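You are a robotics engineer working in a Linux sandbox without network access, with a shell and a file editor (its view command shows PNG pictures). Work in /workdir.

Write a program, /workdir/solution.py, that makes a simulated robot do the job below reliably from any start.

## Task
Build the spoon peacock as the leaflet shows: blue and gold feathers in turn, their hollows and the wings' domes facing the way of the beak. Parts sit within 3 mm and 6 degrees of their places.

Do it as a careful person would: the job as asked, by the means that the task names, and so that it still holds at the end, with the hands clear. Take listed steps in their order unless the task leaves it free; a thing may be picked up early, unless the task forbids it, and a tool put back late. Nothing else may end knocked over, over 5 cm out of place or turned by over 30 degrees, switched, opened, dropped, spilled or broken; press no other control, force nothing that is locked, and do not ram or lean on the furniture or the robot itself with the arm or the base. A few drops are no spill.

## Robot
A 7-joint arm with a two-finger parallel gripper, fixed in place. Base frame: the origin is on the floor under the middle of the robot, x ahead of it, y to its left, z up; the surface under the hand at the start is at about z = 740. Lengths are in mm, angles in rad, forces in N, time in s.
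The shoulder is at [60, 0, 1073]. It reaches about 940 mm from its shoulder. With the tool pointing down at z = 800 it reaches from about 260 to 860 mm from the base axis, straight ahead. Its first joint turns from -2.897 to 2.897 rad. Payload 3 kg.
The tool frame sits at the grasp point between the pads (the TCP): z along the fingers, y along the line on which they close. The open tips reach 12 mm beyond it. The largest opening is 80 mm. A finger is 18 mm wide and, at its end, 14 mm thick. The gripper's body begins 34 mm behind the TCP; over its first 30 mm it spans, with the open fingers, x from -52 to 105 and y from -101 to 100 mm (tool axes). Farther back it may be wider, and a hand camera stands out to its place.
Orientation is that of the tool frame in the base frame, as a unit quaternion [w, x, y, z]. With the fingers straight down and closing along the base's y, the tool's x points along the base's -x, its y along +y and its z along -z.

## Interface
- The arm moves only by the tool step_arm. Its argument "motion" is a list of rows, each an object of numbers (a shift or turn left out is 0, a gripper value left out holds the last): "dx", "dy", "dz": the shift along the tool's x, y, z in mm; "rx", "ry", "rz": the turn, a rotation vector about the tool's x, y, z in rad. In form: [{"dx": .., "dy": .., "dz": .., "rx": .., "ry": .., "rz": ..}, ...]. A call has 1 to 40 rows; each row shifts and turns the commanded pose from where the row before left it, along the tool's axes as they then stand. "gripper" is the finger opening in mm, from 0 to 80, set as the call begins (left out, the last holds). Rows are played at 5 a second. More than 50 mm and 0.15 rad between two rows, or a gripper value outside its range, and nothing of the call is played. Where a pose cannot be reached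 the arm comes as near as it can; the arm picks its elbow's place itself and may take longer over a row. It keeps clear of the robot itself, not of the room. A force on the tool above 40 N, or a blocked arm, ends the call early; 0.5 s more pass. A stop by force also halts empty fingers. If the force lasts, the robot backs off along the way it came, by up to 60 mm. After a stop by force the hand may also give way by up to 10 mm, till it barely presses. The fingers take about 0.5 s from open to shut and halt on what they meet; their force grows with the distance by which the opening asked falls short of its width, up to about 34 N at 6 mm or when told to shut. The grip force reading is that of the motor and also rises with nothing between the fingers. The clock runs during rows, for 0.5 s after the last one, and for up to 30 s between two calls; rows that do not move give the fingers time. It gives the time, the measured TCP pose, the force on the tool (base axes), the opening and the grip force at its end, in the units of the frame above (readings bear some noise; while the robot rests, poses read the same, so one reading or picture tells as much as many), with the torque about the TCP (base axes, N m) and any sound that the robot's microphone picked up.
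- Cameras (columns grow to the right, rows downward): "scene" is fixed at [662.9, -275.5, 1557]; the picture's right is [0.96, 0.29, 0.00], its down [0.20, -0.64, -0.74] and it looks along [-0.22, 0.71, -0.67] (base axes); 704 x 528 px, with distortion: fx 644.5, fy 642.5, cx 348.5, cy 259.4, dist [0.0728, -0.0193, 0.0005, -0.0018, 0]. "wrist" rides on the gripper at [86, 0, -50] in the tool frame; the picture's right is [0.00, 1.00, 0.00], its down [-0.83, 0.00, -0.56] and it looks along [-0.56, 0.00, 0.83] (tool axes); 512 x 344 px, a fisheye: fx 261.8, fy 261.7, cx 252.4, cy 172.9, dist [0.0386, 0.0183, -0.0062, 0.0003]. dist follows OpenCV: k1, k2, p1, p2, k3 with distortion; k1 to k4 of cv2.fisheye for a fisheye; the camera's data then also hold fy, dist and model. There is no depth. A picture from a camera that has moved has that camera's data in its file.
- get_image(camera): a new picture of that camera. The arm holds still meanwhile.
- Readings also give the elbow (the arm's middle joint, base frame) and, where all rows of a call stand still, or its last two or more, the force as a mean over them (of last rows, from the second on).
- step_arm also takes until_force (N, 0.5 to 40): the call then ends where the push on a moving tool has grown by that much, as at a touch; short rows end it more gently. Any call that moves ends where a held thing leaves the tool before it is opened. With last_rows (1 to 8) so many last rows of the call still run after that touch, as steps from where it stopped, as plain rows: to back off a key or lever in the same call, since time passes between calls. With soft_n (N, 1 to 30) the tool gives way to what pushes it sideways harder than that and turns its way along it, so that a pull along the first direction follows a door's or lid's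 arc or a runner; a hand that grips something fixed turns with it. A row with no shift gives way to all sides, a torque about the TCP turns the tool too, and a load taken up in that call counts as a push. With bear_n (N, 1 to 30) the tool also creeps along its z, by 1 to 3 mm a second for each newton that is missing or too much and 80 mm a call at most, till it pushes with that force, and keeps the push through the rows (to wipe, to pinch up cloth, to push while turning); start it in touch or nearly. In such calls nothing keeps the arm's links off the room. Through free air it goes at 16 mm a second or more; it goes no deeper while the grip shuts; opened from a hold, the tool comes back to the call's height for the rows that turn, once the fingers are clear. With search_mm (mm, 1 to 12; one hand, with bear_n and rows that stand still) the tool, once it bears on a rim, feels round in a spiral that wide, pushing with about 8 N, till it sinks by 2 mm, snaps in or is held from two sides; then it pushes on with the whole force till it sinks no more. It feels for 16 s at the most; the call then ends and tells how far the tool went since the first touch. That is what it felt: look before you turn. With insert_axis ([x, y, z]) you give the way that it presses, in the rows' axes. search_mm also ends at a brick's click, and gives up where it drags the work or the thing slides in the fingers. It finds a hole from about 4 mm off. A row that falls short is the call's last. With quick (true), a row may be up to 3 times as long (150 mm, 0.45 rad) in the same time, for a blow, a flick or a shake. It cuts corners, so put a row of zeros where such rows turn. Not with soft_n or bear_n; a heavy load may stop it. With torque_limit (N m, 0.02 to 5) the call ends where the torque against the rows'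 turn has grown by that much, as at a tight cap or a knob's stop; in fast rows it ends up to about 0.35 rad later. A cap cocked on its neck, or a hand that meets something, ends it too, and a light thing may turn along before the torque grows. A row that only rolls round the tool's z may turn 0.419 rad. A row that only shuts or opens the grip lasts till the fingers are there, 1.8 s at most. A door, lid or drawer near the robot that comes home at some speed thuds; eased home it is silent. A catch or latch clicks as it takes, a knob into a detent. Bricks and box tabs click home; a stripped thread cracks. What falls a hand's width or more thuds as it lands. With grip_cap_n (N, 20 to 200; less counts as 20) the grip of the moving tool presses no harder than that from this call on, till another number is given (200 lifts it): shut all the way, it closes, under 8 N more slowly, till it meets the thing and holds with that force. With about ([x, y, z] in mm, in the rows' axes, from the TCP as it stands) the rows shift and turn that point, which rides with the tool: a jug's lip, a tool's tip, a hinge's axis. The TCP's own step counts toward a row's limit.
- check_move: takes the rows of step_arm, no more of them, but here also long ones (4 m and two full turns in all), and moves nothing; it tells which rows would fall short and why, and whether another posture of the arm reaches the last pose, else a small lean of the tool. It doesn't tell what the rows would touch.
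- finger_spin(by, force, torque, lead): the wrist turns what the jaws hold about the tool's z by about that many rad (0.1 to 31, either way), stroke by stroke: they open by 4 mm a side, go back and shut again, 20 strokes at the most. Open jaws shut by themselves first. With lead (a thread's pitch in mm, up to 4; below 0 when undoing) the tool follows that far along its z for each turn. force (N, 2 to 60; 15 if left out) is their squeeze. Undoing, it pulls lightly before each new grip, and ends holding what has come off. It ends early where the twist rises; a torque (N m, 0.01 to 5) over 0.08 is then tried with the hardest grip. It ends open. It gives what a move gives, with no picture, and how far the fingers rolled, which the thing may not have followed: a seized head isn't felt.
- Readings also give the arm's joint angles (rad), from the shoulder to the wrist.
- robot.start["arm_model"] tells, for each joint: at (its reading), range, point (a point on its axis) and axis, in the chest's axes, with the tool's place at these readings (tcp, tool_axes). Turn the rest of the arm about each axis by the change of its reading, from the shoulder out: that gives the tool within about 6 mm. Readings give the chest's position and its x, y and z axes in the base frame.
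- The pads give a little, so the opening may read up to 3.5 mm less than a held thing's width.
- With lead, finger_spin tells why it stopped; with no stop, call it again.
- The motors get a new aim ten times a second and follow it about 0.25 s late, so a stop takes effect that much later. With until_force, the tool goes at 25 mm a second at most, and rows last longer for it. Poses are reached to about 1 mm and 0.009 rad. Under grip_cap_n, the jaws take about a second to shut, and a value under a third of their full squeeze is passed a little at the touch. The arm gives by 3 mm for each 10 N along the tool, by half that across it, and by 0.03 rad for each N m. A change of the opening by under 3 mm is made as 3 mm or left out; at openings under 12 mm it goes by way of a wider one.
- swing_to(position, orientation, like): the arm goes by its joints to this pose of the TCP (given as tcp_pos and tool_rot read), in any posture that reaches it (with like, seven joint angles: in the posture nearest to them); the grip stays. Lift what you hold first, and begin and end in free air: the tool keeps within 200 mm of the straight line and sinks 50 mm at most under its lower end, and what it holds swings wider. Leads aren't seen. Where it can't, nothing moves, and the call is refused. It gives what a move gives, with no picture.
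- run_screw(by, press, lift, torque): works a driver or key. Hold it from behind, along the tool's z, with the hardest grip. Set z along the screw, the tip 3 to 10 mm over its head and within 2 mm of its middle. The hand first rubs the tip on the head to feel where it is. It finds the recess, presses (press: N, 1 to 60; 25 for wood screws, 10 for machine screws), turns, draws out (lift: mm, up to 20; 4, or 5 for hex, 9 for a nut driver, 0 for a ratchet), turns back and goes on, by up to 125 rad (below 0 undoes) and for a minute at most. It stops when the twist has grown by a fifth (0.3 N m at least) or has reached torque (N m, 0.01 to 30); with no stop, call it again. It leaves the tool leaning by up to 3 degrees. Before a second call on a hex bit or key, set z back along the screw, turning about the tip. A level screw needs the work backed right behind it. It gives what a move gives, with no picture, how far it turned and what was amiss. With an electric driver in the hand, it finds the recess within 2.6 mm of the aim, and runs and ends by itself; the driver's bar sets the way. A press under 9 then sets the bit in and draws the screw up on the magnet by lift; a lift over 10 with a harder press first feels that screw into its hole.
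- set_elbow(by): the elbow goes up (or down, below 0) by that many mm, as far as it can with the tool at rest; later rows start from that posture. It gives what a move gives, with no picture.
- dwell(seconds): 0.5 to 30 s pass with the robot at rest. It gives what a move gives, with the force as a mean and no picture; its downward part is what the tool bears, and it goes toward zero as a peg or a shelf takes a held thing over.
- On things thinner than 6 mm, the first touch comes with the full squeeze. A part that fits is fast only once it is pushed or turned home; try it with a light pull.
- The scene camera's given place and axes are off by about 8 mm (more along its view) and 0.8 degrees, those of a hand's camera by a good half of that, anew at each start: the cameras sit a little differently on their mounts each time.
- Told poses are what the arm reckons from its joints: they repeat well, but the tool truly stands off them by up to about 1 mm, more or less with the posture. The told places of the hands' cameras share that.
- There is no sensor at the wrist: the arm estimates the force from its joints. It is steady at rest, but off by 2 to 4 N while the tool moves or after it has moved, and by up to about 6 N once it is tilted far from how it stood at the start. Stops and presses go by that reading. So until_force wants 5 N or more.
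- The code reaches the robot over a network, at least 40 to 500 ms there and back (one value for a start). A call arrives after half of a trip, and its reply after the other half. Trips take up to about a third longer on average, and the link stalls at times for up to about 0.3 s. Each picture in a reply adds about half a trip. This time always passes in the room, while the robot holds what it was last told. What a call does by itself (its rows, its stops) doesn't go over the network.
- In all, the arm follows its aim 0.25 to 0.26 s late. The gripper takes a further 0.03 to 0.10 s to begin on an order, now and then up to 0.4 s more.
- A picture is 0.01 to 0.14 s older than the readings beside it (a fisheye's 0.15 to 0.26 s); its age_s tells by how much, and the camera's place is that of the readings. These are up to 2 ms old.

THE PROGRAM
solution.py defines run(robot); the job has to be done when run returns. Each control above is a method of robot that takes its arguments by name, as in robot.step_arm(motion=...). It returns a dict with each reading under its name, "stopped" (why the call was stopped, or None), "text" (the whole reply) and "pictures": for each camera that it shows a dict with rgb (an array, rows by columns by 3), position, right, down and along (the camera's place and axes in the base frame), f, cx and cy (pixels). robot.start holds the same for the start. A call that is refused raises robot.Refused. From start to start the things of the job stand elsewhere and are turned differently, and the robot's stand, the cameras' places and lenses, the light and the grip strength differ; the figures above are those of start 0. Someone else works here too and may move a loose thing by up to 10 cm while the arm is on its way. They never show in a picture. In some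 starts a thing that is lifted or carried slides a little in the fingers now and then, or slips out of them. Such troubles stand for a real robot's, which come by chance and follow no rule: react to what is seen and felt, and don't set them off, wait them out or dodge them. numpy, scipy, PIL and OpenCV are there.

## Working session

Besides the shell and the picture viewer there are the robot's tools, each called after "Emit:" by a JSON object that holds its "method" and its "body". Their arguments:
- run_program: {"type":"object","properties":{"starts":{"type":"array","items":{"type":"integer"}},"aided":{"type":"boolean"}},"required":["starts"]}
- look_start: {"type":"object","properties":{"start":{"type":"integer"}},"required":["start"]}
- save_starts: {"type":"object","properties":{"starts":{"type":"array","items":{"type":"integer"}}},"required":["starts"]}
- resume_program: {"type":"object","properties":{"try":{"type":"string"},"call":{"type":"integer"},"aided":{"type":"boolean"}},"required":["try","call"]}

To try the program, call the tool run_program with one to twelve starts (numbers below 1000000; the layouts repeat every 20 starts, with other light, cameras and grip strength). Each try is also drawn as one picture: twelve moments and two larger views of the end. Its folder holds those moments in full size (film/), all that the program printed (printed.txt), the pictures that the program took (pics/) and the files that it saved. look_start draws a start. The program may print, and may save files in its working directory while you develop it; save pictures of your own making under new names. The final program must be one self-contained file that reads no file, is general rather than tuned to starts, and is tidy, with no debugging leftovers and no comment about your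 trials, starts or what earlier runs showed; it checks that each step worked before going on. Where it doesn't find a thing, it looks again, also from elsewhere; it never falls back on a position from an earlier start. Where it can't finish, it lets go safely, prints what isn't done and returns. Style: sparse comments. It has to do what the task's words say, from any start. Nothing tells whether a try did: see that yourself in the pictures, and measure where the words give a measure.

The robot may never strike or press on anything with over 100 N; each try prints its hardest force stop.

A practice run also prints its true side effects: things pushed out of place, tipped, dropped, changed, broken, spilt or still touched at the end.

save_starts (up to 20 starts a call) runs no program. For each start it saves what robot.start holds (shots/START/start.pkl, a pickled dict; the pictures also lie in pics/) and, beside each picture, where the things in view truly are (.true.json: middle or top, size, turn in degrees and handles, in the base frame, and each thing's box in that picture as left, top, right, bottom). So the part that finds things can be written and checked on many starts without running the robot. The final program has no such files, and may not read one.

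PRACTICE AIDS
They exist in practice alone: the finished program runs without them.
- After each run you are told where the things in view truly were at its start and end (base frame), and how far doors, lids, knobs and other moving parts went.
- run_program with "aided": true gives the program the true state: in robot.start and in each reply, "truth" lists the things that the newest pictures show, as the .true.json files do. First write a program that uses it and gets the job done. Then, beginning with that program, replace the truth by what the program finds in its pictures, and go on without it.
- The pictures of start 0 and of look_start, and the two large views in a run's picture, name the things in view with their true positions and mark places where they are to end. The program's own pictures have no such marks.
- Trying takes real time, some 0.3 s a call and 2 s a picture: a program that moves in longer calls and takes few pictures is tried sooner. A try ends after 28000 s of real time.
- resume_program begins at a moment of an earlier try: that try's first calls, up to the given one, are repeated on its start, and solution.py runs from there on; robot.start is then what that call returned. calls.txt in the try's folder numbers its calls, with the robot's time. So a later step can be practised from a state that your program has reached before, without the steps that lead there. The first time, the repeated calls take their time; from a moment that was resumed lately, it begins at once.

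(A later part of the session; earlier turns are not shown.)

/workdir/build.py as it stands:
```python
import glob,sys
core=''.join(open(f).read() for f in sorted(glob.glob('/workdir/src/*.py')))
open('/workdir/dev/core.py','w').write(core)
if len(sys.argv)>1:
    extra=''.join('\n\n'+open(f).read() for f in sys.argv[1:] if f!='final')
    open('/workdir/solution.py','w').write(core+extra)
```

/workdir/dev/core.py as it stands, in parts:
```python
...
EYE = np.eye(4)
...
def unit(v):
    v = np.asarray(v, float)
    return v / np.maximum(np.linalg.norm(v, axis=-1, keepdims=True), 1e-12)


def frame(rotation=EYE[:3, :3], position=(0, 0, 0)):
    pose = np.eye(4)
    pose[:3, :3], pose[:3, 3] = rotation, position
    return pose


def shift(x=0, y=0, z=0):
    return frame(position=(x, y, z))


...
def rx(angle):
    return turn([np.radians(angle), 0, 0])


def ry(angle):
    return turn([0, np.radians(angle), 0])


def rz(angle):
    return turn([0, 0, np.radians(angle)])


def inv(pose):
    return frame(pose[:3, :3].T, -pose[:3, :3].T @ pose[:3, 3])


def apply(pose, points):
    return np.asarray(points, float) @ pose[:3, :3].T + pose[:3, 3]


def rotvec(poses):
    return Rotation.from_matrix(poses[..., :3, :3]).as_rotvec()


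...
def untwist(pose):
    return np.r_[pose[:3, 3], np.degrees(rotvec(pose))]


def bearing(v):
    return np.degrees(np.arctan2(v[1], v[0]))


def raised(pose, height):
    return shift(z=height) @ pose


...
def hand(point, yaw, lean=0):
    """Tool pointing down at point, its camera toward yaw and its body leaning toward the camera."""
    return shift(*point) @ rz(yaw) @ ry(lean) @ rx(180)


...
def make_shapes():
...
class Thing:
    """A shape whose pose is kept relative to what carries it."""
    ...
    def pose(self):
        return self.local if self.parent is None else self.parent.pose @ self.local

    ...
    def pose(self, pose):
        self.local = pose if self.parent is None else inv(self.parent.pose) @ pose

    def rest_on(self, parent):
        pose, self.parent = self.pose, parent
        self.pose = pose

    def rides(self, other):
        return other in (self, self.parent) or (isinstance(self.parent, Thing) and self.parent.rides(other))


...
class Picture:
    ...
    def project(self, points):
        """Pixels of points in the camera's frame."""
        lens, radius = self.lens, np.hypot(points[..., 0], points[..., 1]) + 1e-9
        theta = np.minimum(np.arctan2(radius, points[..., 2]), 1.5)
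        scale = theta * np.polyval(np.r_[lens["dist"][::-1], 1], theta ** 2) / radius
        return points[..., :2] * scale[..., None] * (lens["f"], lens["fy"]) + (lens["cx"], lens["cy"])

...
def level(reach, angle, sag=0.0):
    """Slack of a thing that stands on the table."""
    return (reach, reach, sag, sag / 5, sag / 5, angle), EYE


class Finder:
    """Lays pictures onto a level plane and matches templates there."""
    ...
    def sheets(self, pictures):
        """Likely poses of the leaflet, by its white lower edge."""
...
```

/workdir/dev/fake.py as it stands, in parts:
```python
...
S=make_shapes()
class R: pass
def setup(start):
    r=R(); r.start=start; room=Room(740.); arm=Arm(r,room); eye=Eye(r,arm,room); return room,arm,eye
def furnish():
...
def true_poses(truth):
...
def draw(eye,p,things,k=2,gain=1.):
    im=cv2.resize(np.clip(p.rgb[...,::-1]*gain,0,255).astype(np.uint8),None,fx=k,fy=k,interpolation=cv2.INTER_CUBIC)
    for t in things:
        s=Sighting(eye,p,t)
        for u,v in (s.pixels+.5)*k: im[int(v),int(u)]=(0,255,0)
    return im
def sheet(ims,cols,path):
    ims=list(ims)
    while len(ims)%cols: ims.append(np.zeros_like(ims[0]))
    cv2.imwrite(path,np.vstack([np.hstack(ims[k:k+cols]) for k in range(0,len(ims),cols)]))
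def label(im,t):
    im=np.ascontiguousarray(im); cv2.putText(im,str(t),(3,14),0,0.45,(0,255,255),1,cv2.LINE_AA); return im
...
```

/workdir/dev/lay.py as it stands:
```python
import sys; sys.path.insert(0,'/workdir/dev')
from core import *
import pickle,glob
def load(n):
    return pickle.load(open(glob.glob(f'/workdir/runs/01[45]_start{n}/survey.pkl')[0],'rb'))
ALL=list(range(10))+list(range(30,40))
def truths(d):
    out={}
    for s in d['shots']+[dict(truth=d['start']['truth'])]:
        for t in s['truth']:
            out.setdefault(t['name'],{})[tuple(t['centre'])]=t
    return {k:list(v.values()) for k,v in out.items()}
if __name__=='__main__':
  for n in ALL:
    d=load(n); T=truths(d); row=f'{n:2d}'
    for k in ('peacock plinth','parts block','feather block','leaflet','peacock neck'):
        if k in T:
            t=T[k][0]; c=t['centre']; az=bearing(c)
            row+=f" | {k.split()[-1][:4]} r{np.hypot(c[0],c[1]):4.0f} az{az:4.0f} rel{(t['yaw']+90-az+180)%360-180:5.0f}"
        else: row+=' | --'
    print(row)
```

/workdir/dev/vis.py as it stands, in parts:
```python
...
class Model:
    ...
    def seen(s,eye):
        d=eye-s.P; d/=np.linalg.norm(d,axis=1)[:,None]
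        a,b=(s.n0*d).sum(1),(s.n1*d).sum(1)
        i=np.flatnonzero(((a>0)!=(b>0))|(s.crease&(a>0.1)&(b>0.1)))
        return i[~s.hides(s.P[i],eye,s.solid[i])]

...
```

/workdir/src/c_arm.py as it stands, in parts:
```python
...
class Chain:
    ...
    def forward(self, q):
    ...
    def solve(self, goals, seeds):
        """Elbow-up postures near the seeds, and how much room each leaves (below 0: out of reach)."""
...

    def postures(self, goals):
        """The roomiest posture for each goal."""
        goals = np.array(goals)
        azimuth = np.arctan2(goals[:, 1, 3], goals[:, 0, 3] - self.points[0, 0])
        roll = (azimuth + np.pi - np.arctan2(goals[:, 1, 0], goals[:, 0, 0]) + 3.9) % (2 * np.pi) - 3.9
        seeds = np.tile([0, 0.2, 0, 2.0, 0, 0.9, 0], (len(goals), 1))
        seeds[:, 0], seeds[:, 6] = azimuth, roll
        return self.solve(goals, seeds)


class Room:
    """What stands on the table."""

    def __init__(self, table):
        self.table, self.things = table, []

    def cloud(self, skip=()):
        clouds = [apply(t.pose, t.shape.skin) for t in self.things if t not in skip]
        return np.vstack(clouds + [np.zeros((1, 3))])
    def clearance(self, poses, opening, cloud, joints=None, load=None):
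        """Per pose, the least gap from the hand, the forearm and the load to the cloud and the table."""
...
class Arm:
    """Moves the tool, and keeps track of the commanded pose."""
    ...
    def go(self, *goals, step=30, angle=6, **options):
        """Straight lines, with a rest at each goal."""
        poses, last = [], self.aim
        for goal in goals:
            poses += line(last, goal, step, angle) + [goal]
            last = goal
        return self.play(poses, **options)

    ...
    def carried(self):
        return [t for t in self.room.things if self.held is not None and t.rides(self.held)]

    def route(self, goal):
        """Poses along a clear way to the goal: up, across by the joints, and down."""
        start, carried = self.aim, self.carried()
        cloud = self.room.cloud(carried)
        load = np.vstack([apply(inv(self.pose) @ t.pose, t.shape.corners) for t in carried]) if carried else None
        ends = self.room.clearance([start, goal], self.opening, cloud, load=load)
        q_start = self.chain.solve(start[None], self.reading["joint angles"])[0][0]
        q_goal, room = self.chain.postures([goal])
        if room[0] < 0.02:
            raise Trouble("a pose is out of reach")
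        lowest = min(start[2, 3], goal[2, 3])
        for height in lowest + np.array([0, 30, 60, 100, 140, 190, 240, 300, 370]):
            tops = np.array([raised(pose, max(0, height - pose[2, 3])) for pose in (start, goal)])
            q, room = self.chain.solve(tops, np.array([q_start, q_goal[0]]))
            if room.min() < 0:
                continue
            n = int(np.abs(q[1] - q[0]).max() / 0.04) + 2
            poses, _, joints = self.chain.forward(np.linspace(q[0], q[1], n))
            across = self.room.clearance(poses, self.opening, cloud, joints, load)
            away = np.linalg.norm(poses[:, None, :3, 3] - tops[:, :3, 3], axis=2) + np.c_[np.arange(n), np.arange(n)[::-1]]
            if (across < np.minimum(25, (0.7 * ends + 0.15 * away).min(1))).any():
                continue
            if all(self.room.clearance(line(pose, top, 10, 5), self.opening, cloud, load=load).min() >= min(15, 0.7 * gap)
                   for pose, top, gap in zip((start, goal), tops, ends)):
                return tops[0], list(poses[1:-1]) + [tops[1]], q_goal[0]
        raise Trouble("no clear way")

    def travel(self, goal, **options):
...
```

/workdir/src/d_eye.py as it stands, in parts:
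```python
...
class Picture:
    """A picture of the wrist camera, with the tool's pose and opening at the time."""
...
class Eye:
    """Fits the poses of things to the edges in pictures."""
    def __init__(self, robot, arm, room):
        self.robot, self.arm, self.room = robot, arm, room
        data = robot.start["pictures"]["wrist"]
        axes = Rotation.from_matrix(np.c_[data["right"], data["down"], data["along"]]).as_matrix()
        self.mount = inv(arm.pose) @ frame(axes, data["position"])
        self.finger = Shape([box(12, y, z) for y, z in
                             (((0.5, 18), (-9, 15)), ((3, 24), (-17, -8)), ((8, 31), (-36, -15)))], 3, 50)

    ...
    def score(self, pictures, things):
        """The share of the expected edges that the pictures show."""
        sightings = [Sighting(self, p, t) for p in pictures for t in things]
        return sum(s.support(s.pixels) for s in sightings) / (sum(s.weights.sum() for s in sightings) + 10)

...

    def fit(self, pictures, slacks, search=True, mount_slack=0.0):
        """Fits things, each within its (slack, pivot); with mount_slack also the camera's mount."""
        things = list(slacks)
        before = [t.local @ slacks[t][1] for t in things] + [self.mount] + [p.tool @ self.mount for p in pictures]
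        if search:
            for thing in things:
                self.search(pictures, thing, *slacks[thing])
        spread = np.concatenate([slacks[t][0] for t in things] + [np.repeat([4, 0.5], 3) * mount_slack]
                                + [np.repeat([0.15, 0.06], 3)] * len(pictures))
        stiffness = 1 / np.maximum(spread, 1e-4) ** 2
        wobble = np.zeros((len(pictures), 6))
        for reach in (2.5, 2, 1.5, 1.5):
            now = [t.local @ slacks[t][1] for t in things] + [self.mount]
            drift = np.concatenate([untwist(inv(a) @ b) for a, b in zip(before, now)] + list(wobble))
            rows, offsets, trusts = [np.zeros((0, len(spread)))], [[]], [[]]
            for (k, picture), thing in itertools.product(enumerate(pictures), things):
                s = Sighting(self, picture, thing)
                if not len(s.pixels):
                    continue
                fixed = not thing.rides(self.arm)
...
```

```bash
cd /workdir && cat > dev/t6.py <<'E'
from fake import *
start=pickle.load(open('/workdir/shots/11/start.pkl','rb'))
room,arm,eye=setup(start); m0=eye.mount.copy()
def pic(p):
    arm.reading=p['read']; return Picture(p,arm.pose,arm.opening)
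D3=pickle.load(open('/workdir/runs/006_start11/shots.pkl','rb'))
T=furnish(); room.things+=[t for k,t in T.items() if k not in('neck','leaflet')]
tp=true_poses(start['truth'])
def reset():
    eye.mount=m0
    for k in ('block','rack','plinth'): T[k].pose=tp[k]
def cal(idx,z=.5):
    reset(); P=[pic(D3[i]) for i in idx]; t0=time.time()
    sl={T[k]:level(3,1.5,z) for k in('block','plinth')}
    for r in (10,6,4,0,0): sc=eye.fit(P,sl,False,1.,**({'reach':r} if r else {}))
    print(untwist(inv(m0)@eye.mount),[untwist(T[k].pose)[[0,1,2,5]] for k in('block','plinth')],np.round(sc,2),round(time.time()-t0,1)); return P
if __name__=='__main__':
    cal(range(0,72,2)); cal(range(1,72,2),.01); m=eye.mount
    pickle.dump(dict(mount=m,block=T['block'].pose,plinth=T['plinth'].pose),open('cal11b.pkl','wb'))
    cal([60,62,64,66,69]); cal([60,62,64,66,69],.01); cal([24,26,28,31,33]); cal([60,64,66,25,33,29])
E
python - <<'E'
s=open('/workdir/src/d_eye.py').read()
s=s.replace("search=True, mount_slack=0.0):","search=True, mount_slack=0.0, reach=2.5):")
s=s.replace("for reach in (2.5, 2, 1.5, 1.5):","for reach in np.geomspace(reach, 1.5, 4 if reach < 3 else 7):")
open('/workdir/src/d_eye.py','w').write(s)
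E
python build.py; cd dev; python t6.py
```

```text
Traceback (most recent call last):
  File "/workdir/dev/t6.py", line 8, in <module>
    tp=true_poses(start['truth'])
                  ~~~~~^^^^^^^^^
KeyError: 'truth'
```

```bash
cd /workdir/dev && sed -i "s/^tp=true_poses(start\['truth'\])/tp=true_poses(load(31)['shots'][1]['truth'])/" t6.py && python t6.py
```

```text
[-5.02  0.77  1.79  0.24 -0.17 -0.31] [array([553.44, 121.77, 739.82, -45.37]), array([ 484.  ,  346.58,  739.11, -139.18])] [0.75 0.62] 8.6
[-5.    0.84  1.5   0.18 -0.13 -0.24] [array([553.2 , 122.04, 740.06, -45.39]), array([ 483.89,  346.61,  739.94, -139.24])] [0.73 0.6 ] 9.1
[-4.83  0.57  1.54  0.19 -0.26 -0.18] [array([552.4 , 121.38, 740.55, -45.49]), array([ 484.34,  346.54,  739.15, -139.3 ])] [0.77 0.64] 1.0
[-4.86  1.21  0.87  0.26 -0.24 -0.03] [array([552.47, 121.19, 740.  , -45.68]), array([ 484.19,  346.65,  739.99, -139.42])] [0.77 0.64] 1.0
[-4.99  0.67  2.02  0.17 -0.27 -0.23] [array([553.65, 122.03, 739.87, -45.45]), array([ 484.61,  347.09,  739.09, -139.51])] [0.84 0.56] 0.9
[-5.09  0.87  1.1   0.18 -0.16 -0.34] [array([553.19, 121.43, 740.5 , -45.28]), array([ 484.36,  346.68,  739.69, -139.11])] [0.82 0.69] 1.1
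```

```bash
cd /workdir/dev && cat > t7.py <<'E'
from fake import *
start=pickle.load(open('/workdir/shots/11/start.pkl','rb'))
room,arm,eye=setup(start); c=pickle.load(open('cal11b.pkl','rb')); eye.mount=c['mount']
def pic(p):
    arm.reading=p['read']; return Picture(p,arm.pose,arm.opening)
def crop(eye,p,things,centre,half=45,k=4,gain=1.3):
    im=draw(eye,p,things,k,gain); u,v=(p.project(apply(inv(p.tool@eye.mount),centre))*k).astype(int)
    im=cv2.copyMakeBorder(im,*[half*k*2]*4,cv2.BORDER_CONSTANT); u+=half*k*2; v+=half*k*2
    return im[v-half*k:v+half*k,u-half*k:u+half*k]
def scene(p):
    room.things[:]=[Thing(n,S[n],None,raised(P,-.55)) for n,P in p['things']]
    return lambda n,at: min([t for t in room.things if t.name==n],key=lambda t:np.linalg.norm(t.pose[:3,3]-at))
if __name__=='__main__':
  ims=[]
  for run,k,name,tgt in ((10,7,'fan','plinth'),(10,14,'tube','plinth'),(10,28,'body','plinth'),(10,35,'wing','body'),(10,42,'wing','body'),(13,7,'feather','fan'),(13,8,'feather','fan'),(13,6,'feather',None)):
    p=pickle.load(open(f'/workdir/runs/0{run}_start11/shots.pkl','rb'))[k]; P=pic(p); get=scene(p)
    t=get(name,arm.pose[:3,3]-(0,0,100*(name=='feather'))); t.pose=raised(t.pose,.55); t.rest_on(arm); l0=t.local
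    tip=apply(t.pose,(0,0,-28 if name=='fan' else 0))
    sl={t:((1,1,1,1,1.5,1),inv(t.local))}
    if tgt: g=get(tgt,tip); g0=g.pose; sl[g]=((1,1,.5,.3,.3,1),EYE)
    sc=eye.fit([P],sl)
    print(p['tag'],np.round(sc,2),untwist(inv(l0)@t.local),untwist(inv(g0)@g.pose) if tgt else '')
    ims.append(label(crop(eye,P,list(sl),tip*.7+.3*arm.pose[:3,3],60,3),p['tag']))
    ims.append(label(crop(eye,P,[],tip*.7+.3*arm.pose[:3,3],60,3),p['tag']))
  sheet(ims,4,'/workdir/v/a.png')
E
python t7.py
```

```text
over fan [0.68 0.74] [-0.66  0.43 -0.22  0.05 -0.09 -0.08] [ 0.65  0.81  0.03  0.25 -0.27 -0.16]
over tube [0.57 0.69] [-0.73  1.28 -1.19  0.55  0.68 -0.03] [ 0.26  0.08 -0.6   0.68 -0.16 -0.05]
over body [0.55 0.7 ] [-0.83 -0.71  0.26  0.1   0.31  0.4 ] [ 0.43 -0.57 -0.26  0.41 -0.12 -0.01]
over wing [0.69 0.58] [-0.37 -1.34  0.06 -1.33  0.36 -0.16] [ 0.73 -0.79  0.36  0.07 -0.25 -0.22]
over wing [0.6 0.6] [-0.2  -0.64 -0.25  0.66  0.54  0.15] [ 0.03 -0.52  0.05  0.1   0.    0.37]
near feather [0.63 0.52] [-1.89 -2.17 -0.48 -1.04  0.94 -0.6 ] [ 0.12  0.5   0.03 -0.19  0.02  0.56]
over feather [0.62 0.54] [-1.6  -2.21 -0.35 -1.05  0.74 -0.51] [-0.13  0.25 -0.01  0.11  0.01  0.39]
f3 [0.7] [-1.41 -1.74 -0.3  -0.87  0.61 -0.9 ] 
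```

View /workdir/v/a.png

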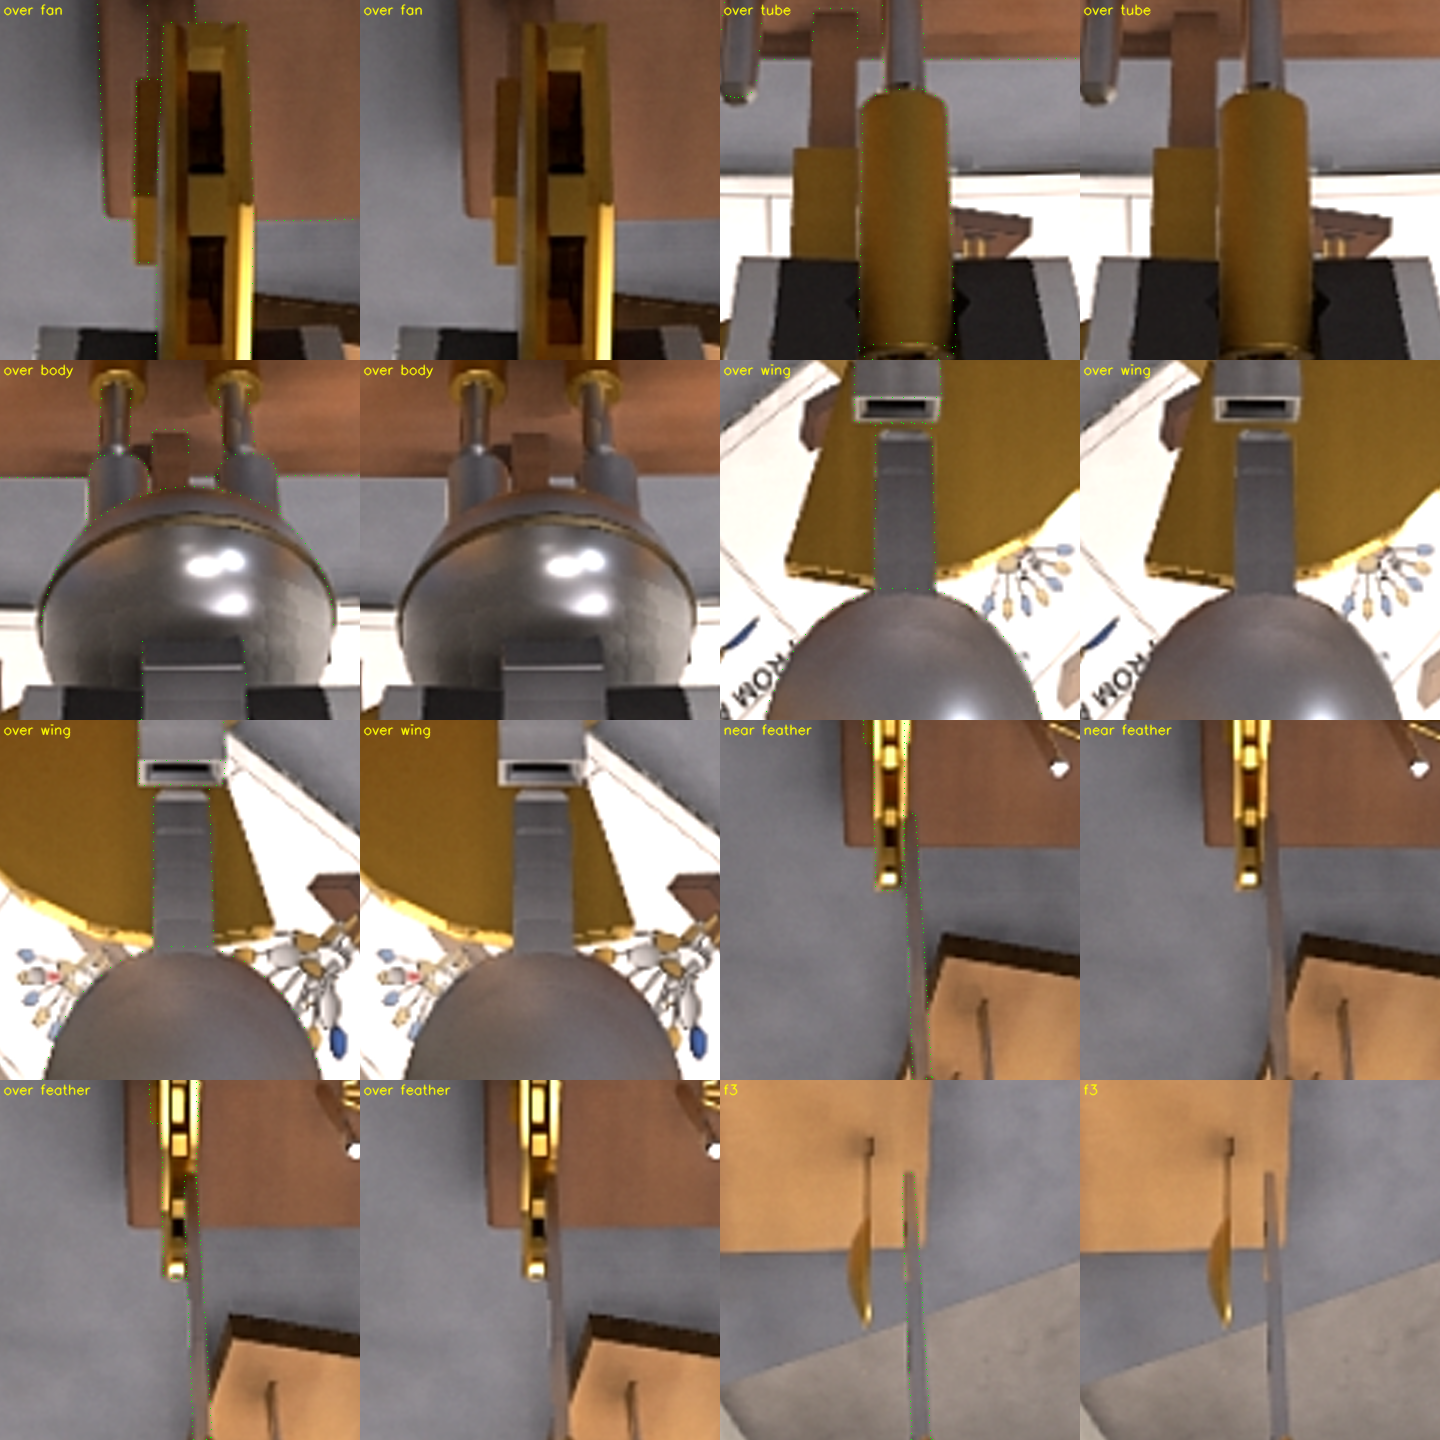

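```bash
cd /workdir && python - <<'E'
s=open('/workdir/src/c_arm.py').read()
old=s[s.index("    def postures("):s.index("class Room:")]
new='''    def postures(self, goals):
        """The roomiest posture for each goal."""
        goals = np.tile(goals, (2, 1, 1))
        azimuth = np.arctan2(goals[:, 1, 3], goals[:, 0, 3] - self.points[0, 0])
        roll = (azimuth + np.pi - np.arctan2(goals[:, 1, 0], goals[:, 0, 0])) % (2 * np.pi)
        seeds = np.tile([0, 0.2, 0, 2.0, 0, 0.9, 0], (len(goals), 1))
        seeds[:, 0], seeds[:, 6] = azimuth, roll - np.repeat([0, 2 * np.pi], len(goals) // 2)
        q, room = self.solve(goals, np.clip(seeds, self.low, self.high))
        q, room = q.reshape(2, -1, 7), room.reshape(2, -1)
        best = (np.minimum(room, 0.6) - 0.2 * np.abs(q[..., 2]) * (room > 0)).argmax(0), np.arange(room.shape[1])
        return q[best], room[best]


'''
s=s.replace(old,new)
open('/workdir/src/c_arm.py','w').write(s)
E
cat > src/f_parts.py <<'E'


# ---------------------------------------------------------------- the kit

class Place:
    """Where a part goes in along its -z: how deep, and with what push (0: it drops home by itself)."""

    def __init__(self, owner, local, depth, push=0):
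        self.owner, self.local, self.depth, self.push = owner, local, depth, push

    @property
    def pose(self):
        return self.owner.pose @ self.local


class Grip:
    """The tool's pose on a part, the part's width there and the opening to come with."""

    def __init__(self, pose, width, opening, cost=0.0):
        self.pose, self.width, self.opening, self.cost = pose, width, opening, cost


def make_grips(kind):
    def fanned(point, yaws, leans, width, opening, liked=0):
        return [Grip(hand(point, yaw, lean), width, opening, abs(lean - liked) / 40) for yaw in yaws for lean in leans]

    return {
        "plinth": fanned((0, -16, 68), (90, -90), (0,), 30, 50),
        "fan": fanned((0, 0, 38), (0, 180), (0, -15, 15), 7.6, 24),
        "feather": fanned((0, 2.5, 116), (0, 180), (0, -15, 15, -30), 6.5, 24),
        "tube": fanned((0, 0, 32), (-90, -70, -110, -50, -130), (20, 10, 30), 11.4, 24, 20),
        "body": fanned((0, -21.9, 66), (-90,), (15, 25, 5), 12.5, 26, 15),
        "wing": fanned((0, -1, 59), (-90,), (30, 20, 40), 34.6, 42, 30),
        "neck": fanned((0, -4, 100), (-90,), (30, 20, 40), 12.5, 26, 30)
        + [Grip(hand((-9, -4, z), 180, lean), 6.8, 24, abs(lean - 45) / 40) for lean, z in ((45, 98), (50, 98))],
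        "crest": fanned((0, 0, 31), (0, 180), (0, -15, 15), 2.4, 16),
    }[kind]


class Part(Thing):
    def __init__(self, name, shapes, home, seat):
        self.kind = name.split()[-1]
        super().__init__(name, shapes[self.kind], *((home.owner, home.local) if home else ()))
        self.home, self.seat, self.grips = home, seat, make_grips(self.kind)
        self.tip = np.array([0, 0, self.shape.corners[:, 2].min()])

    def play(self, rise=0.3):
        """Slack of the part in a holder."""
        return (0.3, 0.3, rise, 1.5, 1.5, 1.5), shift(*self.tip) @ shift(z=8)


def make_parts(shapes, block, rack, plinth):
    """The parts in the leaflet's order."""
    def part(name, home, seat):
        parts.append(Part(name, shapes, home, seat))
        return parts[-1]

    parts = []
    fan = part("fan", Place(block, shift(45, 70, 50), 28), Place(plinth, shift(0, 38, 68), 28, 30))
    for colour, y, slots in (("gold", -40.4, zip((0, -50, 50), (0, -36, 36))),
                             ("blue", 39.6, zip((-25, 25, -75, 75), (-18, 18, -54, 54)))):
        for x, angle in slots:
            part(f"{colour} feather", Place(rack, shift(x, y, 4) @ rx(-3.15), 16),
                 Place(fan, ry(angle) @ shift(z=34), 20, 10))
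    for x, side in ((20, -1), (70, 1)):
        part("tube", Place(block, shift(x, 5, 20), 30), Place(plinth, shift(12 * side, -16, 28), 52))
    body = part("body", Place(block, shift(-65, 50, 20), 20), Place(plinth, shift(0, -16, 62), 18, 10))
    for x, side in ((-20, 1), (-75, -1)):
        part("wing", Place(block, shift(x, -70, 4) @ rx(2.5), 16),
             Place(body, shift(28.3 * side, 12.1, 62.5) @ ry(45 * side) @ shift(z=-17), 17, 10))
    neck = part("neck", None, Place(body, shift(0, -21.9, 53), 17, 10))
    part("crest", Place(block, shift(30, -70, 4) @ rx(1.5), 16), Place(neck, shift(0, -4, 87), 15, 10))
    return parts
E
cat > src/g_job.py <<'E'


# ---------------------------------------------------------------- the job

TABLE = 740.0
LYING = shift(z=4) @ ry(87.5) @ rz(-4.6)


class Moved(Trouble):
    """Something is not where it was last seen."""


class Job:
    def __init__(self, robot):
        shapes = make_shapes()
        self.room = Room(TABLE)
        self.arm = Arm(robot, self.room)
        self.eye = Eye(robot, self.arm, self.room)
        self.block, self.rack, self.plinth, self.leaflet = (
            Thing(name, shapes[name]) for name in ("block", "rack", "plinth", "leaflet"))
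        self.parts = make_parts(shapes, self.block, self.rack, self.plinth)
        self.neck = self.parts[-2]
        camera = robot.start["pictures"]["scene"]
        ahead = camera["position"] + camera["along"] * (TABLE - camera["position"][2]) / camera["along"][2]
        self.finder = Finder(self.eye, 620 * unit(ahead[:2]))

    def group(self, thing):
        return [thing] + [p for p in self.parts if p is not thing and p.rides(thing)]

    def slack(self, thing, scale=1.0):
        if thing is self.leaflet:
            return np.multiply((8, 3, 1, 0.5, 0.2, 1.2), scale), EYE
        if thing.parent is self.arm:
            return np.multiply((1, 0.6, 1, 1.2, 2, 1.2), scale), inv(thing.local)
        if thing.parent is not None:
            spread, pivot = thing.play()
            return np.multiply(spread, scale), pivot
        if isinstance(thing, Part):
            middle = apply(thing.pose, thing.shape.corners.mean(0))
            return np.multiply((1.5, 1.5, 0.3, 0.5, 0.5, 1.5), scale), inv(thing.pose) @ shift(*middle)
        return level(2 * scale, scale, 0.3)

    # ------------------------------------------------------------ looking

    def usable(self, poses, gap=25):
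        """Which of the poses the arm reaches with room to spare."""
        poses = np.array(poses)
        q, room = self.arm.chain.postures(poses)
        joints = self.arm.chain.forward(q)[2]
        cloud = self.room.cloud(self.arm.carried())
        return (room > 0.15) & (self.room.clearance(poses, self.arm.opening, cloud, joints, self.arm.load()) > gap)

    def view(self, point, distance, yaw, lean):
        """The tool's pose for a look at the point; at yaw 0 the camera is on the robot's side."""
        tool = hand((0, 0, 0), bearing(point) + 180 + yaw, lean)
        camera = tool @ self.eye.mount
        return shift(*(point - camera[:3, 3] - distance * camera[:3, 2])) @ tool

    def look_at(self, point, distance, angles, gap=25):
        pictures = []
        for yaw, lean in angles:
            poses = [self.view(point, distance + more, yaw * share, lean + back)
                     for share in (1, 0.5) for more in (0, 40, 80, 140) for back in (0, 15, 30)]
            for pose in itertools.compress(poses, self.usable(poses, gap)):
                self.arm.travel(pose)
                pictures.append(self.eye.look())
                break
        return pictures

    def sweep(self, rings):
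        arm, pictures = self.arm, []
        arm.go(raised(arm.aim, max(0, TABLE + 400 - arm.aim[2, 3])))
        way = np.sign(bearing(self.finder.centre) - bearing(arm.aim[:2, 3])) or 1
        for reach, lean, angles in rings:
            for angle in angles:
                arm.travel(rz(bearing(self.finder.centre) + way * angle) @ hand((reach, 0, TABLE + 400), 180, lean))
                pictures.append(self.eye.look())
            way = -way
        return pictures

    def choose(self, pictures, thing, candidates, scale=3):
        """Takes the candidate pose whose edges show best."""
        group, results = self.group(thing), []
        self.room.things += group
        for merit, thing.pose in candidates:
            if merit > 0.7 * candidates[0][0]:
                self.eye.fit(pictures, {thing: self.slack(thing, scale)})
                results.append((merit + np.mean([self.eye.score(pictures, [t]) for t in group]), thing.pose))
        thing.pose = max(results, key=lambda result: result[0])[1]

    def survey(self):
        pictures = self.sweep([(520, -24, (-45, -15, 15, 45)), (700, -10, (-32, 0, 32))])
        self.room.things[:] = self.arm.carried()
        boards = [self.block, self.rack, self.plinth]
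        for k, board in enumerate(boards):
            self.choose(pictures, board, self.finder.boards(pictures, board))
            self.eye.fit(pictures, {b: self.slack(b, 3) for b in boards[:k + 1]}, False, self.eye.doubt, 5)
        self.choose(pictures, self.leaflet, self.finder.sheets(pictures))
        return pictures

    def calibrate(self):
        """Finds how the camera sits on the hand, from close looks at the block and the plinth."""
        pictures, slacks = [], {}
        for board in (self.block, self.plinth):
            pictures += self.look_at(apply(board.pose, (0, 0, 45)), 215, ((-60, 0), (0, -30), (80, 0), (0, 10)))
            slacks[board] = self.slack(board, 2)
        self.eye.fit(pictures, slacks, False, 1.0, 10)
        slacks.update({p: self.slack(p) for p in self.parts if p.parent is self.block})
        self.eye.fit(pictures, slacks, False, 1.0)
        self.eye.doubt = 0.0
        return pictures
E
python - <<'E'
s=open('/workdir/src/c_arm.py').read()
old=s[s.index("    def route("):s.index("        ends = self.room")]
new='''    def load(self):
        """Corners of what the hand carries, in the tool's frame."""
        corners = [apply(inv(self.pose) @ t.pose, t.shape.corners) for t in self.carried()]
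        return np.vstack(corners) if corners else None

    def route(self, goal):
        """Poses along a clear way to the goal: up, across by the joints, and down."""
        start, cloud, load = self.aim, self.room.cloud(self.carried()), self.load()
'''
open('/workdir/src/c_arm.py','w').write(s.replace(old,new))
s=open('/workdir/src/d_eye.py').read()
s=s.replace('''frame(axes, data["position"])
''','''frame(axes, data["position"])
        self.doubt = 1.0
''')
open('/workdir/src/d_eye.py','w').write(s)
E
cat > dev/survey2.py <<'E'
import pickle
def run(robot):
    j=Job(robot); shots=[]
    def look():
        d=robot.get_image(camera='wrist'); shots.append(dict(data=d['pictures']['wrist'],tool=j.arm.pose,opening=j.arm.opening,truth=d['truth'],read={k:v for k,v in j.arm.reading.items() if k!='pictures'}))
        return Picture(d['pictures']['wrist'],j.arm.pose,j.arm.opening)
    j.eye.look=look; m0=j.eye.mount
    try:
        j.survey(); j.calibrate()
        n=[t for s in shots for t in s['truth'] if 'neck' in t['name']][-1]
        j.look_at(np.array(n['centre']),170,((0,-30),(50,-10),(-50,-10)))
    finally:
        pickle.dump(dict(start=robot.start,shots=shots),open('survey.pkl','wb'))
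    print(len(shots),untwist(inv(m0)@j.eye.mount).round(2))
E
python build.py dev/survey2.py
```

```text
(no output)
```

Emit:
{"method": "run_program", "body": {"starts": [0,7,32], "aided": true}}

```text
start 0: the program crashed; ended at 2 s after 1 calls; force stops 0; side effects: none; picture: runs/016_start0/film.png
truly, at the start (base frame, mm): peacock plinth middle [395.0, 388.0, 780.0], turned -53.0 degrees; tail fan middle [695.0, 269.0, 803.0], turned -45.0 degrees; blue feather middle [201.0, 720.0, 812.0], turned -41.0 degrees; gold feather middle [167.0, 643.0, 812.0], turned -41.0 degrees; blue feather middle [239.0, 687.0, 812.0], turned -41.0 degrees; gold feather middle [205.0, 610.0, 812.0], turned -41.0 degrees; blue feather middle [276.0, 654.0, 812.0], turned -41.0 degrees; gold feather middle [243.0, 577.0, 812.0], turned -41.0 degrees; blue feather middle [314.0, 621.0, 812.0], turned -41.0 degrees; leg tube middle [631.0, 242.0, 777.0], turned -45.0 degrees; leg tube middle [666.0, 206.0, 777.0], turned -45.0 degrees; peacock body middle [604.0, 334.0, 795.0], turned -45.0 degrees; wing middle [507.0, 253.0, 785.0], turned -45.0 degrees; wing middle [546.0, 214.0, 785.0], turned -45.0 degrees; peacock neck middle [812.0, 304.0, 747.0], turned 104.0 degrees; crest middle [584.0, 181.0, 769.0], turned -45.0 degrees
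truly, at the end (base frame, mm): peacock plinth middle [395.0, 388.0, 780.0], turned -53.0 degrees; tail fan middle [695.0, 269.0, 803.0], turned -45.0 degrees; blue feather middle [201.0, 720.0, 812.0], turned -41.0 degrees; gold feather middle [167.0, 643.0, 812.0], turned -41.0 degrees; blue feather middle [239.0, 687.0, 812.0], turned -41.0 degrees; gold feather middle [205.0, 610.0, 812.0], turned -41.0 degrees; blue feather middle [276.0, 654.0, 812.0], turned -41.0 degrees; gold feather middle [243.0, 577.0, 812.0], turned -41.0 degrees; blue feather middle [314.0, 621.0, 812.0], turned -41.0 degrees; leg tube middle [631.0, 242.0, 777.0], turned -45.0 degrees; leg tube middle [666.0, 206.0, 777.0], turned -45.0 degrees; peacock body middle [604.0, 334.0, 795.0], turned -45.0 degrees; wing middle [507.0, 253.0, 785.0], turned -45.0 degrees; wing middle [546.0, 214.0, 785.0], turned -45.0 degrees; peacock neck middle [812.0, 304.0, 747.0], turned 104.0 degrees; crest middle [584.0, 181.0, 769.0], turned -45.0 degrees
Traceback (most recent call last):
  File "solution.py", line 944, in run
    j.survey(); j.calibrate()
    ~~~~~~~~^^
  File "solution.py", line 914, in survey
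    pictures = self.sweep([(520, -24, (-45, -15, 15, 45)), (700, -10, (-32, 0, 32))])
  File "solution.py", line 898, in sweep
    arm.travel(rz(bearing(self.finder.centre) + way * angle) @ hand((reach, 0, TABLE + 400), 180, lean))
    ~~~~~~~~~~^^^^^^^^^^^^^^^^^^^^^^^^^^^^^^^^^^^^^^^^^^^^^^^^^^^^^^^^^^^^^^^^^^^^^^^^^^^^^^^^^^^^^^^^^^
  File "solution.py", line 429, in travel
    top, across, posture = self.route(goal)
                           ~~~~~~~~~~^^^^^^
  File "solution.py", line 408, in route
    q_goal, room = self.chain.postures([goal])
                   ~~~~~~~~~~~~~~~~~~~^^^^^^^^
  File "solution.py", line 299, in postures
    q, room = self.solve(goals, np.clip(seeds, self.low, self.high))
              ~~~~~~~~~~^^^^^^^^^^^^^^^^^^^^^^^^^^^^^^^^^^^^^^^^^^^^
  File "solution.py", line 280, in solve
    error = np.c_[(goals[:, :3, 3] - pose[:, :3, 3]) / 300, rotvec(goals @ pose.transpose(0, 2, 1))]
                                                            ~~~~~~^^^^^^^^^^^^^^^^^^^^^^^^^^^^^^^^^
  File "solution.py", line 62, in rotvec
    return Rotation.from_matrix(poses[..., :3, :3]).as_rotvec()
           ~~~~~~~~~~~~~~~~~~~~^^^^^^^^^^^^^^^^^^^^
  File "scipy/spatial/transform/_rotation.pyx", line 1143, in scipy.spatial.transform._rotation.Rotation.from_matrix
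ValueError: Non-positive determinant (left-handed or null coordinate frame) in rotation matrix 1: [[   8115.87309951  -48754.06290802 -118982.47117862]
 [ -41413.74257697  248768.29601654  607114.94759835]
 [ -92519.94677043  555750.59849431 1356304.02984032]].

start 7: the program crashed; ended at 2 s after 1 calls; force stops 0; side effects: none; picture: runs/016_start7/film.png
truly, at the start (base frame, mm): peacock plinth middle [604.0, 356.0, 780.0], turned -69.0 degrees; tail fan middle [885.0, 270.0, 803.0], turned -28.0 degrees; blue feather middle [380.0, 667.0, 812.0], turned -36.0 degrees; gold feather middle [353.0, 588.0, 812.0], turned -36.0 degrees; blue feather middle [420.0, 638.0, 812.0], turned -36.0 degrees; gold feather middle [394.0, 559.0, 812.0], turned -36.0 degrees; blue feather middle [461.0, 609.0, 812.0], turned -36.0 degrees; gold feather middle [434.0, 529.0, 812.0], turned -36.0 degrees; blue feather middle [501.0, 580.0, 812.0], turned -36.0 degrees; leg tube middle [833.0, 225.0, 777.0], turned -28.0 degrees; leg tube middle [877.0, 201.0, 777.0], turned -28.0 degrees; peacock body middle [779.0, 304.0, 795.0], turned -28.0 degrees; wing middle [711.0, 198.0, 785.0], turned -28.0 degrees; wing middle [760.0, 172.0, 785.0], turned -28.0 degrees; peacock neck middle [594.0, 186.0, 747.0], turned -129.0 degrees; crest middle [806.0, 153.0, 769.0], turned -28.0 degrees
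truly, at the end (base frame, mm): peacock plinth middle [604.0, 356.0, 780.0], turned -69.0 degrees; tail fan middle [885.0, 270.0, 803.0], turned -28.0 degrees; blue feather middle [380.0, 667.0, 812.0], turned -36.0 degrees; gold feather middle [353.0, 588.0, 812.0], turned -36.0 degrees; blue feather middle [420.0, 638.0, 812.0], turned -36.0 degrees; gold feather middle [394.0, 559.0, 812.0], turned -36.0 degrees; blue feather middle [461.0, 609.0, 812.0], turned -36.0 degrees; gold feather middle [434.0, 529.0, 812.0], turned -36.0 degrees; blue feather middle [501.0, 580.0, 812.0], turned -36.0 degrees; leg tube middle [833.0, 225.0, 777.0], turned -28.0 degrees; leg tube middle [877.0, 201.0, 777.0], turned -28.0 degrees; peacock body middle [779.0, 304.0, 795.0], turned -28.0 degrees; wing middle [711.0, 198.0, 785.0], turned -28.0 degrees; wing middle [760.0, 172.0, 785.0], turned -28.0 degrees; peacock neck middle [594.0, 186.0, 747.0], turned -129.0 degrees; crest middle [806.0, 153.0, 769.0], turned -28.0 degrees
Traceback (most recent call last):
  File "solution.py", line 944, in run
    j.survey(); j.calibrate()
    ~~~~~~~~^^
  File "solution.py", line 914, in survey
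    pictures = self.sweep([(520, -24, (-45, -15, 15, 45)), (700, -10, (-32, 0, 32))])
  File "solution.py", line 898, in sweep
    arm.travel(rz(bearing(self.finder.centre) + way * angle) @ hand((reach, 0, TABLE + 400), 180, lean))
    ~~~~~~~~~~^^^^^^^^^^^^^^^^^^^^^^^^^^^^^^^^^^^^^^^^^^^^^^^^^^^^^^^^^^^^^^^^^^^^^^^^^^^^^^^^^^^^^^^^^^
  File "solution.py", line 429, in travel
    top, across, posture = self.route(goal)
                           ~~~~~~~~~~^^^^^^
  File "solution.py", line 408, in route
    q_goal, room = self.chain.postures([goal])
                   ~~~~~~~~~~~~~~~~~~~^^^^^^^^
  File "solution.py", line 299, in postures
    q, room = self.solve(goals, np.clip(seeds, self.low, self.high))
              ~~~~~~~~~~^^^^^^^^^^^^^^^^^^^^^^^^^^^^^^^^^^^^^^^^^^^^
  File "solution.py", line 280, in solve
    error = np.c_[(goals[:, :3, 3] - pose[:, :3, 3]) / 300, rotvec(goals @ pose.transpose(0, 2, 1))]
                                                            ~~~~~~^^^^^^^^^^^^^^^^^^^^^^^^^^^^^^^^^
  File "solution.py", line 62, in rotvec
    return Rotation.from_matrix(poses[..., :3, :3]).as_rotvec()
           ~~~~~~~~~~~~~~~~~~~~^^^^^^^^^^^^^^^^^^^^
  File "scipy/spatial/transform/_rotation.pyx", line 1143, in scipy.spatial.transform._rotation.Rotation.from_matrix
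ValueError: Non-positive determinant (left-handed or null coordinate frame) in rotation matrix 1: [[  12278.83585361   53778.02271502  131373.07954788]
 [  56382.67361831  246930.79094788  603217.06874148]
 [ 126504.05169091  554037.53353265 1353438.58574292]].

start 32: the program crashed; ended at 9 s after 5 calls; force stops 0; side effects: none; picture: runs/016_start32/film.png
truly, at the start (base frame, mm): peacock plinth middle [415.0, -124.0, 780.0], turned -59.0 degrees; tail fan middle [528.0, -427.0, 803.0], turned -80.0 degrees; blue feather middle [596.0, 206.0, 812.0], turned -96.0 degrees; gold feather middle [514.0, 189.0, 812.0], turned -96.0 degrees; blue feather middle [591.0, 156.0, 812.0], turned -96.0 degrees; gold feather middle [509.0, 140.0, 812.0], turned -96.0 degrees; blue feather middle [586.0, 106.0, 812.0], turned -96.0 degrees; gold feather middle [504.0, 90.0, 812.0], turned -96.0 degrees; blue feather middle [580.0, 56.0, 812.0], turned -96.0 degrees; leg tube middle [459.0, -413.0, 777.0], turned -80.0 degrees; leg tube middle [468.0, -463.0, 777.0], turned -80.0 degrees; peacock body middle [489.0, -322.0, 795.0], turned -80.0 degrees; wing middle [364.0, -334.0, 785.0], turned -80.0 degrees; wing middle [373.0, -388.0, 785.0], turned -80.0 degrees; peacock neck middle [547.0, -187.0, 747.0], turned 44.0 degrees; crest middle [387.0, -437.0, 769.0], turned -80.0 degrees
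truly, at the end (base frame, mm): peacock plinth middle [415.0, -124.0, 780.0], turned -59.0 degrees; tail fan middle [528.0, -427.0, 803.0], turned -80.0 degrees; blue feather middle [596.0, 206.0, 812.0], turned -96.0 degrees; gold feather middle [514.0, 189.0, 812.0], turned -96.0 degrees; blue feather middle [591.0, 156.0, 812.0], turned -96.0 degrees; gold feather middle [509.0, 140.0, 812.0], turned -96.0 degrees; blue feather middle [586.0, 106.0, 812.0], turned -96.0 degrees; gold feather middle [504.0, 90.0, 812.0], turned -96.0 degrees; blue feather middle [580.0, 56.0, 812.0], turned -96.0 degrees; leg tube middle [459.0, -413.0, 777.0], turned -80.0 degrees; leg tube middle [468.0, -463.0, 777.0], turned -80.0 degrees; peacock body middle [489.0, -322.0, 795.0], turned -80.0 degrees; wing middle [364.0, -334.0, 785.0], turned -80.0 degrees; wing middle [373.0, -388.0, 785.0], turned -80.0 degrees; peacock neck middle [547.0, -187.0, 747.0], turned 44.0 degrees; crest middle [387.0, -437.0, 769.0], turned -80.0 degrees
Traceback (most recent call last):
  File "solution.py", line 944, in run
    j.survey(); j.calibrate()
    ~~~~~~~~^^
  File "solution.py", line 914, in survey
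    pictures = self.sweep([(520, -24, (-45, -15, 15, 45)), (700, -10, (-32, 0, 32))])
  File "solution.py", line 898, in sweep
    arm.travel(rz(bearing(self.finder.centre) + way * angle) @ hand((reach, 0, TABLE + 400), 180, lean))
    ~~~~~~~~~~^^^^^^^^^^^^^^^^^^^^^^^^^^^^^^^^^^^^^^^^^^^^^^^^^^^^^^^^^^^^^^^^^^^^^^^^^^^^^^^^^^^^^^^^^^
  File "solution.py", line 429, in travel
    top, across, posture = self.route(goal)
                           ~~~~~~~~~~^^^^^^
  File "solution.py", line 408, in route
    q_goal, room = self.chain.postures([goal])
                   ~~~~~~~~~~~~~~~~~~~^^^^^^^^
  File "solution.py", line 299, in postures
    q, room = self.solve(goals, np.clip(seeds, self.low, self.high))
              ~~~~~~~~~~^^^^^^^^^^^^^^^^^^^^^^^^^^^^^^^^^^^^^^^^^^^^
  File "solution.py", line 280, in solve
    error = np.c_[(goals[:, :3, 3] - pose[:, :3, 3]) / 300, rotvec(goals @ pose.transpose(0, 2, 1))]
                                                            ~~~~~~^^^^^^^^^^^^^^^^^^^^^^^^^^^^^^^^^
  File "solution.py", line 62, in rotvec
    return Rotation.from_matrix(poses[..., :3, :3]).as_rotvec()
           ~~~~~~~~~~~~~~~~~~~~^^^^^^^^^^^^^^^^^^^^
  File "scipy/spatial/transform/_rotation.pyx", line 1143, in scipy.spatial.transform._rotation.Rotation.from_matrix
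ValueError: Non-positive determinant (left-handed or null coordinate frame) in rotation matrix 1: [[ 212011.10180348  103958.82920203  551604.79802179]
 [ 103383.6505693    50693.08985559  268978.9157363 ]
 [ 517108.9888957   253563.07658613 1345403.07697787]].
```

```bash
cd /workdir && python - <<'E'
s=open('/workdir/src/c_arm.py').read()
s=s.replace('''            error = np.c_[(goals[:, :3, 3] - pose[:, :3, 3]) / 300, rotvec(goals @ pose.transpose(0, 2, 1))]
''','''            error = np.c_[(goals - pose)[:, :3, 3] / 300, rotvec(goals[:, :3, :3] @ pose[:, :3, :3].transpose(0, 2, 1))]
''')
open('/workdir/src/c_arm.py','w').write(s)
E
python build.py dev/survey2.py; cat > dev/t8.py <<'E'
from fake import *
d=load(0); r=R(); r.start=d['start']; j=Job(r); ch=j.arm.chain
print(ch.low,ch.high)
rel=np.arange(-90,91,15); print('rel',rel)
for reach in (450,550,650,750):
  print('r',reach)
  for k,p in enumerate(j.parts):
    if k in (1,2,4,5,9): continue
    rows=[]
    for a in rel:
        j.plinth.pose=rz(20)@shift(reach,0,740)@rz(-90+a)
        for x in j.parts: x.parent,x.local=x.seat.owner,x.seat.local
        G=[p.pose@g.pose for g in p.grips]; q,room=ch.postures(G); rows.append(room)
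    rows=np.array(rows)
    groups={'feather':[(0,4),(4,8)],'neck':[(0,3),(3,5)],'fan':[(0,3),(3,6)],'crest':[(0,3),(3,6)]}.get(p.kind,[(0,99)])
    print(f'  {k:2d} {p.kind:8s}',' | '.join(''.join('-' if v<0 else str(min(9,int(v*10))) for v in rows[:,a:b].max(1)) for a,b in groups))
E
cd dev; python t8.py
```

```text
[-2.86 -1.73 -2.86  0.1  -2.86 -0.58 -3.65] [2.86 1.73 2.86 3.04 2.86 3.12 2.08]
rel [-90 -75 -60 -45 -30 -15   0  15  30  45  60  75  90]
r 450
   0 fan      4455544445554 | 4333344445554
   3 feather  -011356899876 | -001357999999
   6 feather  99999998531-- | 5432122011011
   7 feather  -011468999876 | --02479999999
   8 tube     4443433344445
  10 body     1221111121223
  11 wing     000-113467899
  12 wing     4556653210011
  13 neck     0221020001134 | 54320---0-211
  14 crest    5544332233444 | 5423222233445
r 550
   0 fan      8888887888876 | 5333577888888
   3 feather  2344679999986 | 1334689999999
   6 feather  667899997532- | 5321012201321
   7 feather  1234699999876 | -234799999766
   8 tube     5555546666788
  10 body     2554444444556
  11 wing     3334446799999
  12 wing     4667886544--0
  13 neck     -144332234467 | 64310------00
  14 crest    8877665567764 | 6412245567788
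r 650
   0 fan      9999999999986 | 5433468999999
   3 feather  5678999999986 | 5567999997666
   6 feather  ----379997650 | --10-11223542
   7 feather  45579999752-- | 055799984----
   8 tube     8877776899999
  10 body     3588877778899
  11 wing     6635779999973
  12 wing     1679999876012
  13 neck     1257665667899 | 442101---0023
  14 crest    9999998999974 | 6420257999999
r 750
   0 fan      9999998999997 | 6422357899999
   3 feather  9999998641--- | 56999974-----
   6 feather  ------4999962 | ------2345742
   7 feather  24899970----- | 5589995------
   8 tube     9999999999999
  10 body     4689999999999
  11 wing     88419999971--
  12 wing     ---6999997022
  13 neck     2468987899999 | -----00011233
  14 crest    9999999999985 | 6420247999999
```

```bash
cd /workdir
python - <<'E'
s=open('/workdir/dev/survey2.py').read()
s=s.replace("    finally:","    except Exception as e:\n        import traceback; print(traceback.format_exc()[-500:])\n    finally:")
open('/workdir/dev/survey2.py','w').write(s)
E
python build.py dev/survey2.py
```

```text
(no output)
```

Emit:
{"method": "run_program", "body": {"starts": [32], "aided": true}}

```text
start 32: the program ran to its end; ended at 64 s after 35 calls; force stops 0; side effects: none; picture: runs/017_start32/film.png
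truly, at the start (base frame, mm): peacock plinth middle [415.0, -124.0, 780.0], turned -59.0 degrees; tail fan middle [528.0, -427.0, 803.0], turned -80.0 degrees; blue feather middle [596.0, 206.0, 812.0], turned -96.0 degrees; gold feather middle [514.0, 189.0, 812.0], turned -96.0 degrees; blue feather middle [591.0, 156.0, 812.0], turned -96.0 degrees; gold feather middle [509.0, 140.0, 812.0], turned -96.0 degrees; blue feather middle [586.0, 106.0, 812.0], turned -96.0 degrees; gold feather middle [504.0, 90.0, 812.0], turned -96.0 degrees; blue feather middle [580.0, 56.0, 812.0], turned -96.0 degrees; leg tube middle [459.0, -413.0, 777.0], turned -80.0 degrees; leg tube middle [468.0, -463.0, 777.0], turned -80.0 degrees; peacock body middle [489.0, -322.0, 795.0], turned -80.0 degrees; wing middle [364.0, -334.0, 785.0], turned -80.0 degrees; wing middle [373.0, -388.0, 785.0], turned -80.0 degrees; peacock neck middle [547.0, -187.0, 747.0], turned 44.0 degrees; crest middle [387.0, -437.0, 769.0], turned -80.0 degrees
truly, at the end (base frame, mm): peacock plinth middle [415.0, -124.0, 780.0], turned -59.0 degrees; tail fan middle [528.0, -427.0, 803.0], turned -80.0 degrees; gold feather middle [509.0, 140.0, 812.0], turned -96.0 degrees; gold feather middle [504.0, 90.0, 812.0], turned -96.0 degrees; leg tube middle [459.0, -413.0, 777.0], turned -80.0 degrees; leg tube middle [468.0, -463.0, 777.0], turned -80.0 degrees; peacock body middle [489.0, -322.0, 795.0], turned -80.0 degrees; wing middle [364.0, -334.0, 785.0], turned -80.0 degrees; wing middle [373.0, -388.0, 785.0], turned -80.0 degrees; peacock neck middle [547.0, -187.0, 747.0], turned 44.0 degrees; crest middle [387.0, -437.0, 769.0], turned -80.0 degrees; leaflet middle [774.0, -266.0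, 873.0], turned -73.0 degrees; parts block middle [451.0, -395.0, 765.0], turned -80.0 degrees; feather block middle [543.0, 136.0, 750.0], turned -96.0 degrees
17 [ 1.6  -1.67 -2.28 -0.09 -0.06  0.02]
```

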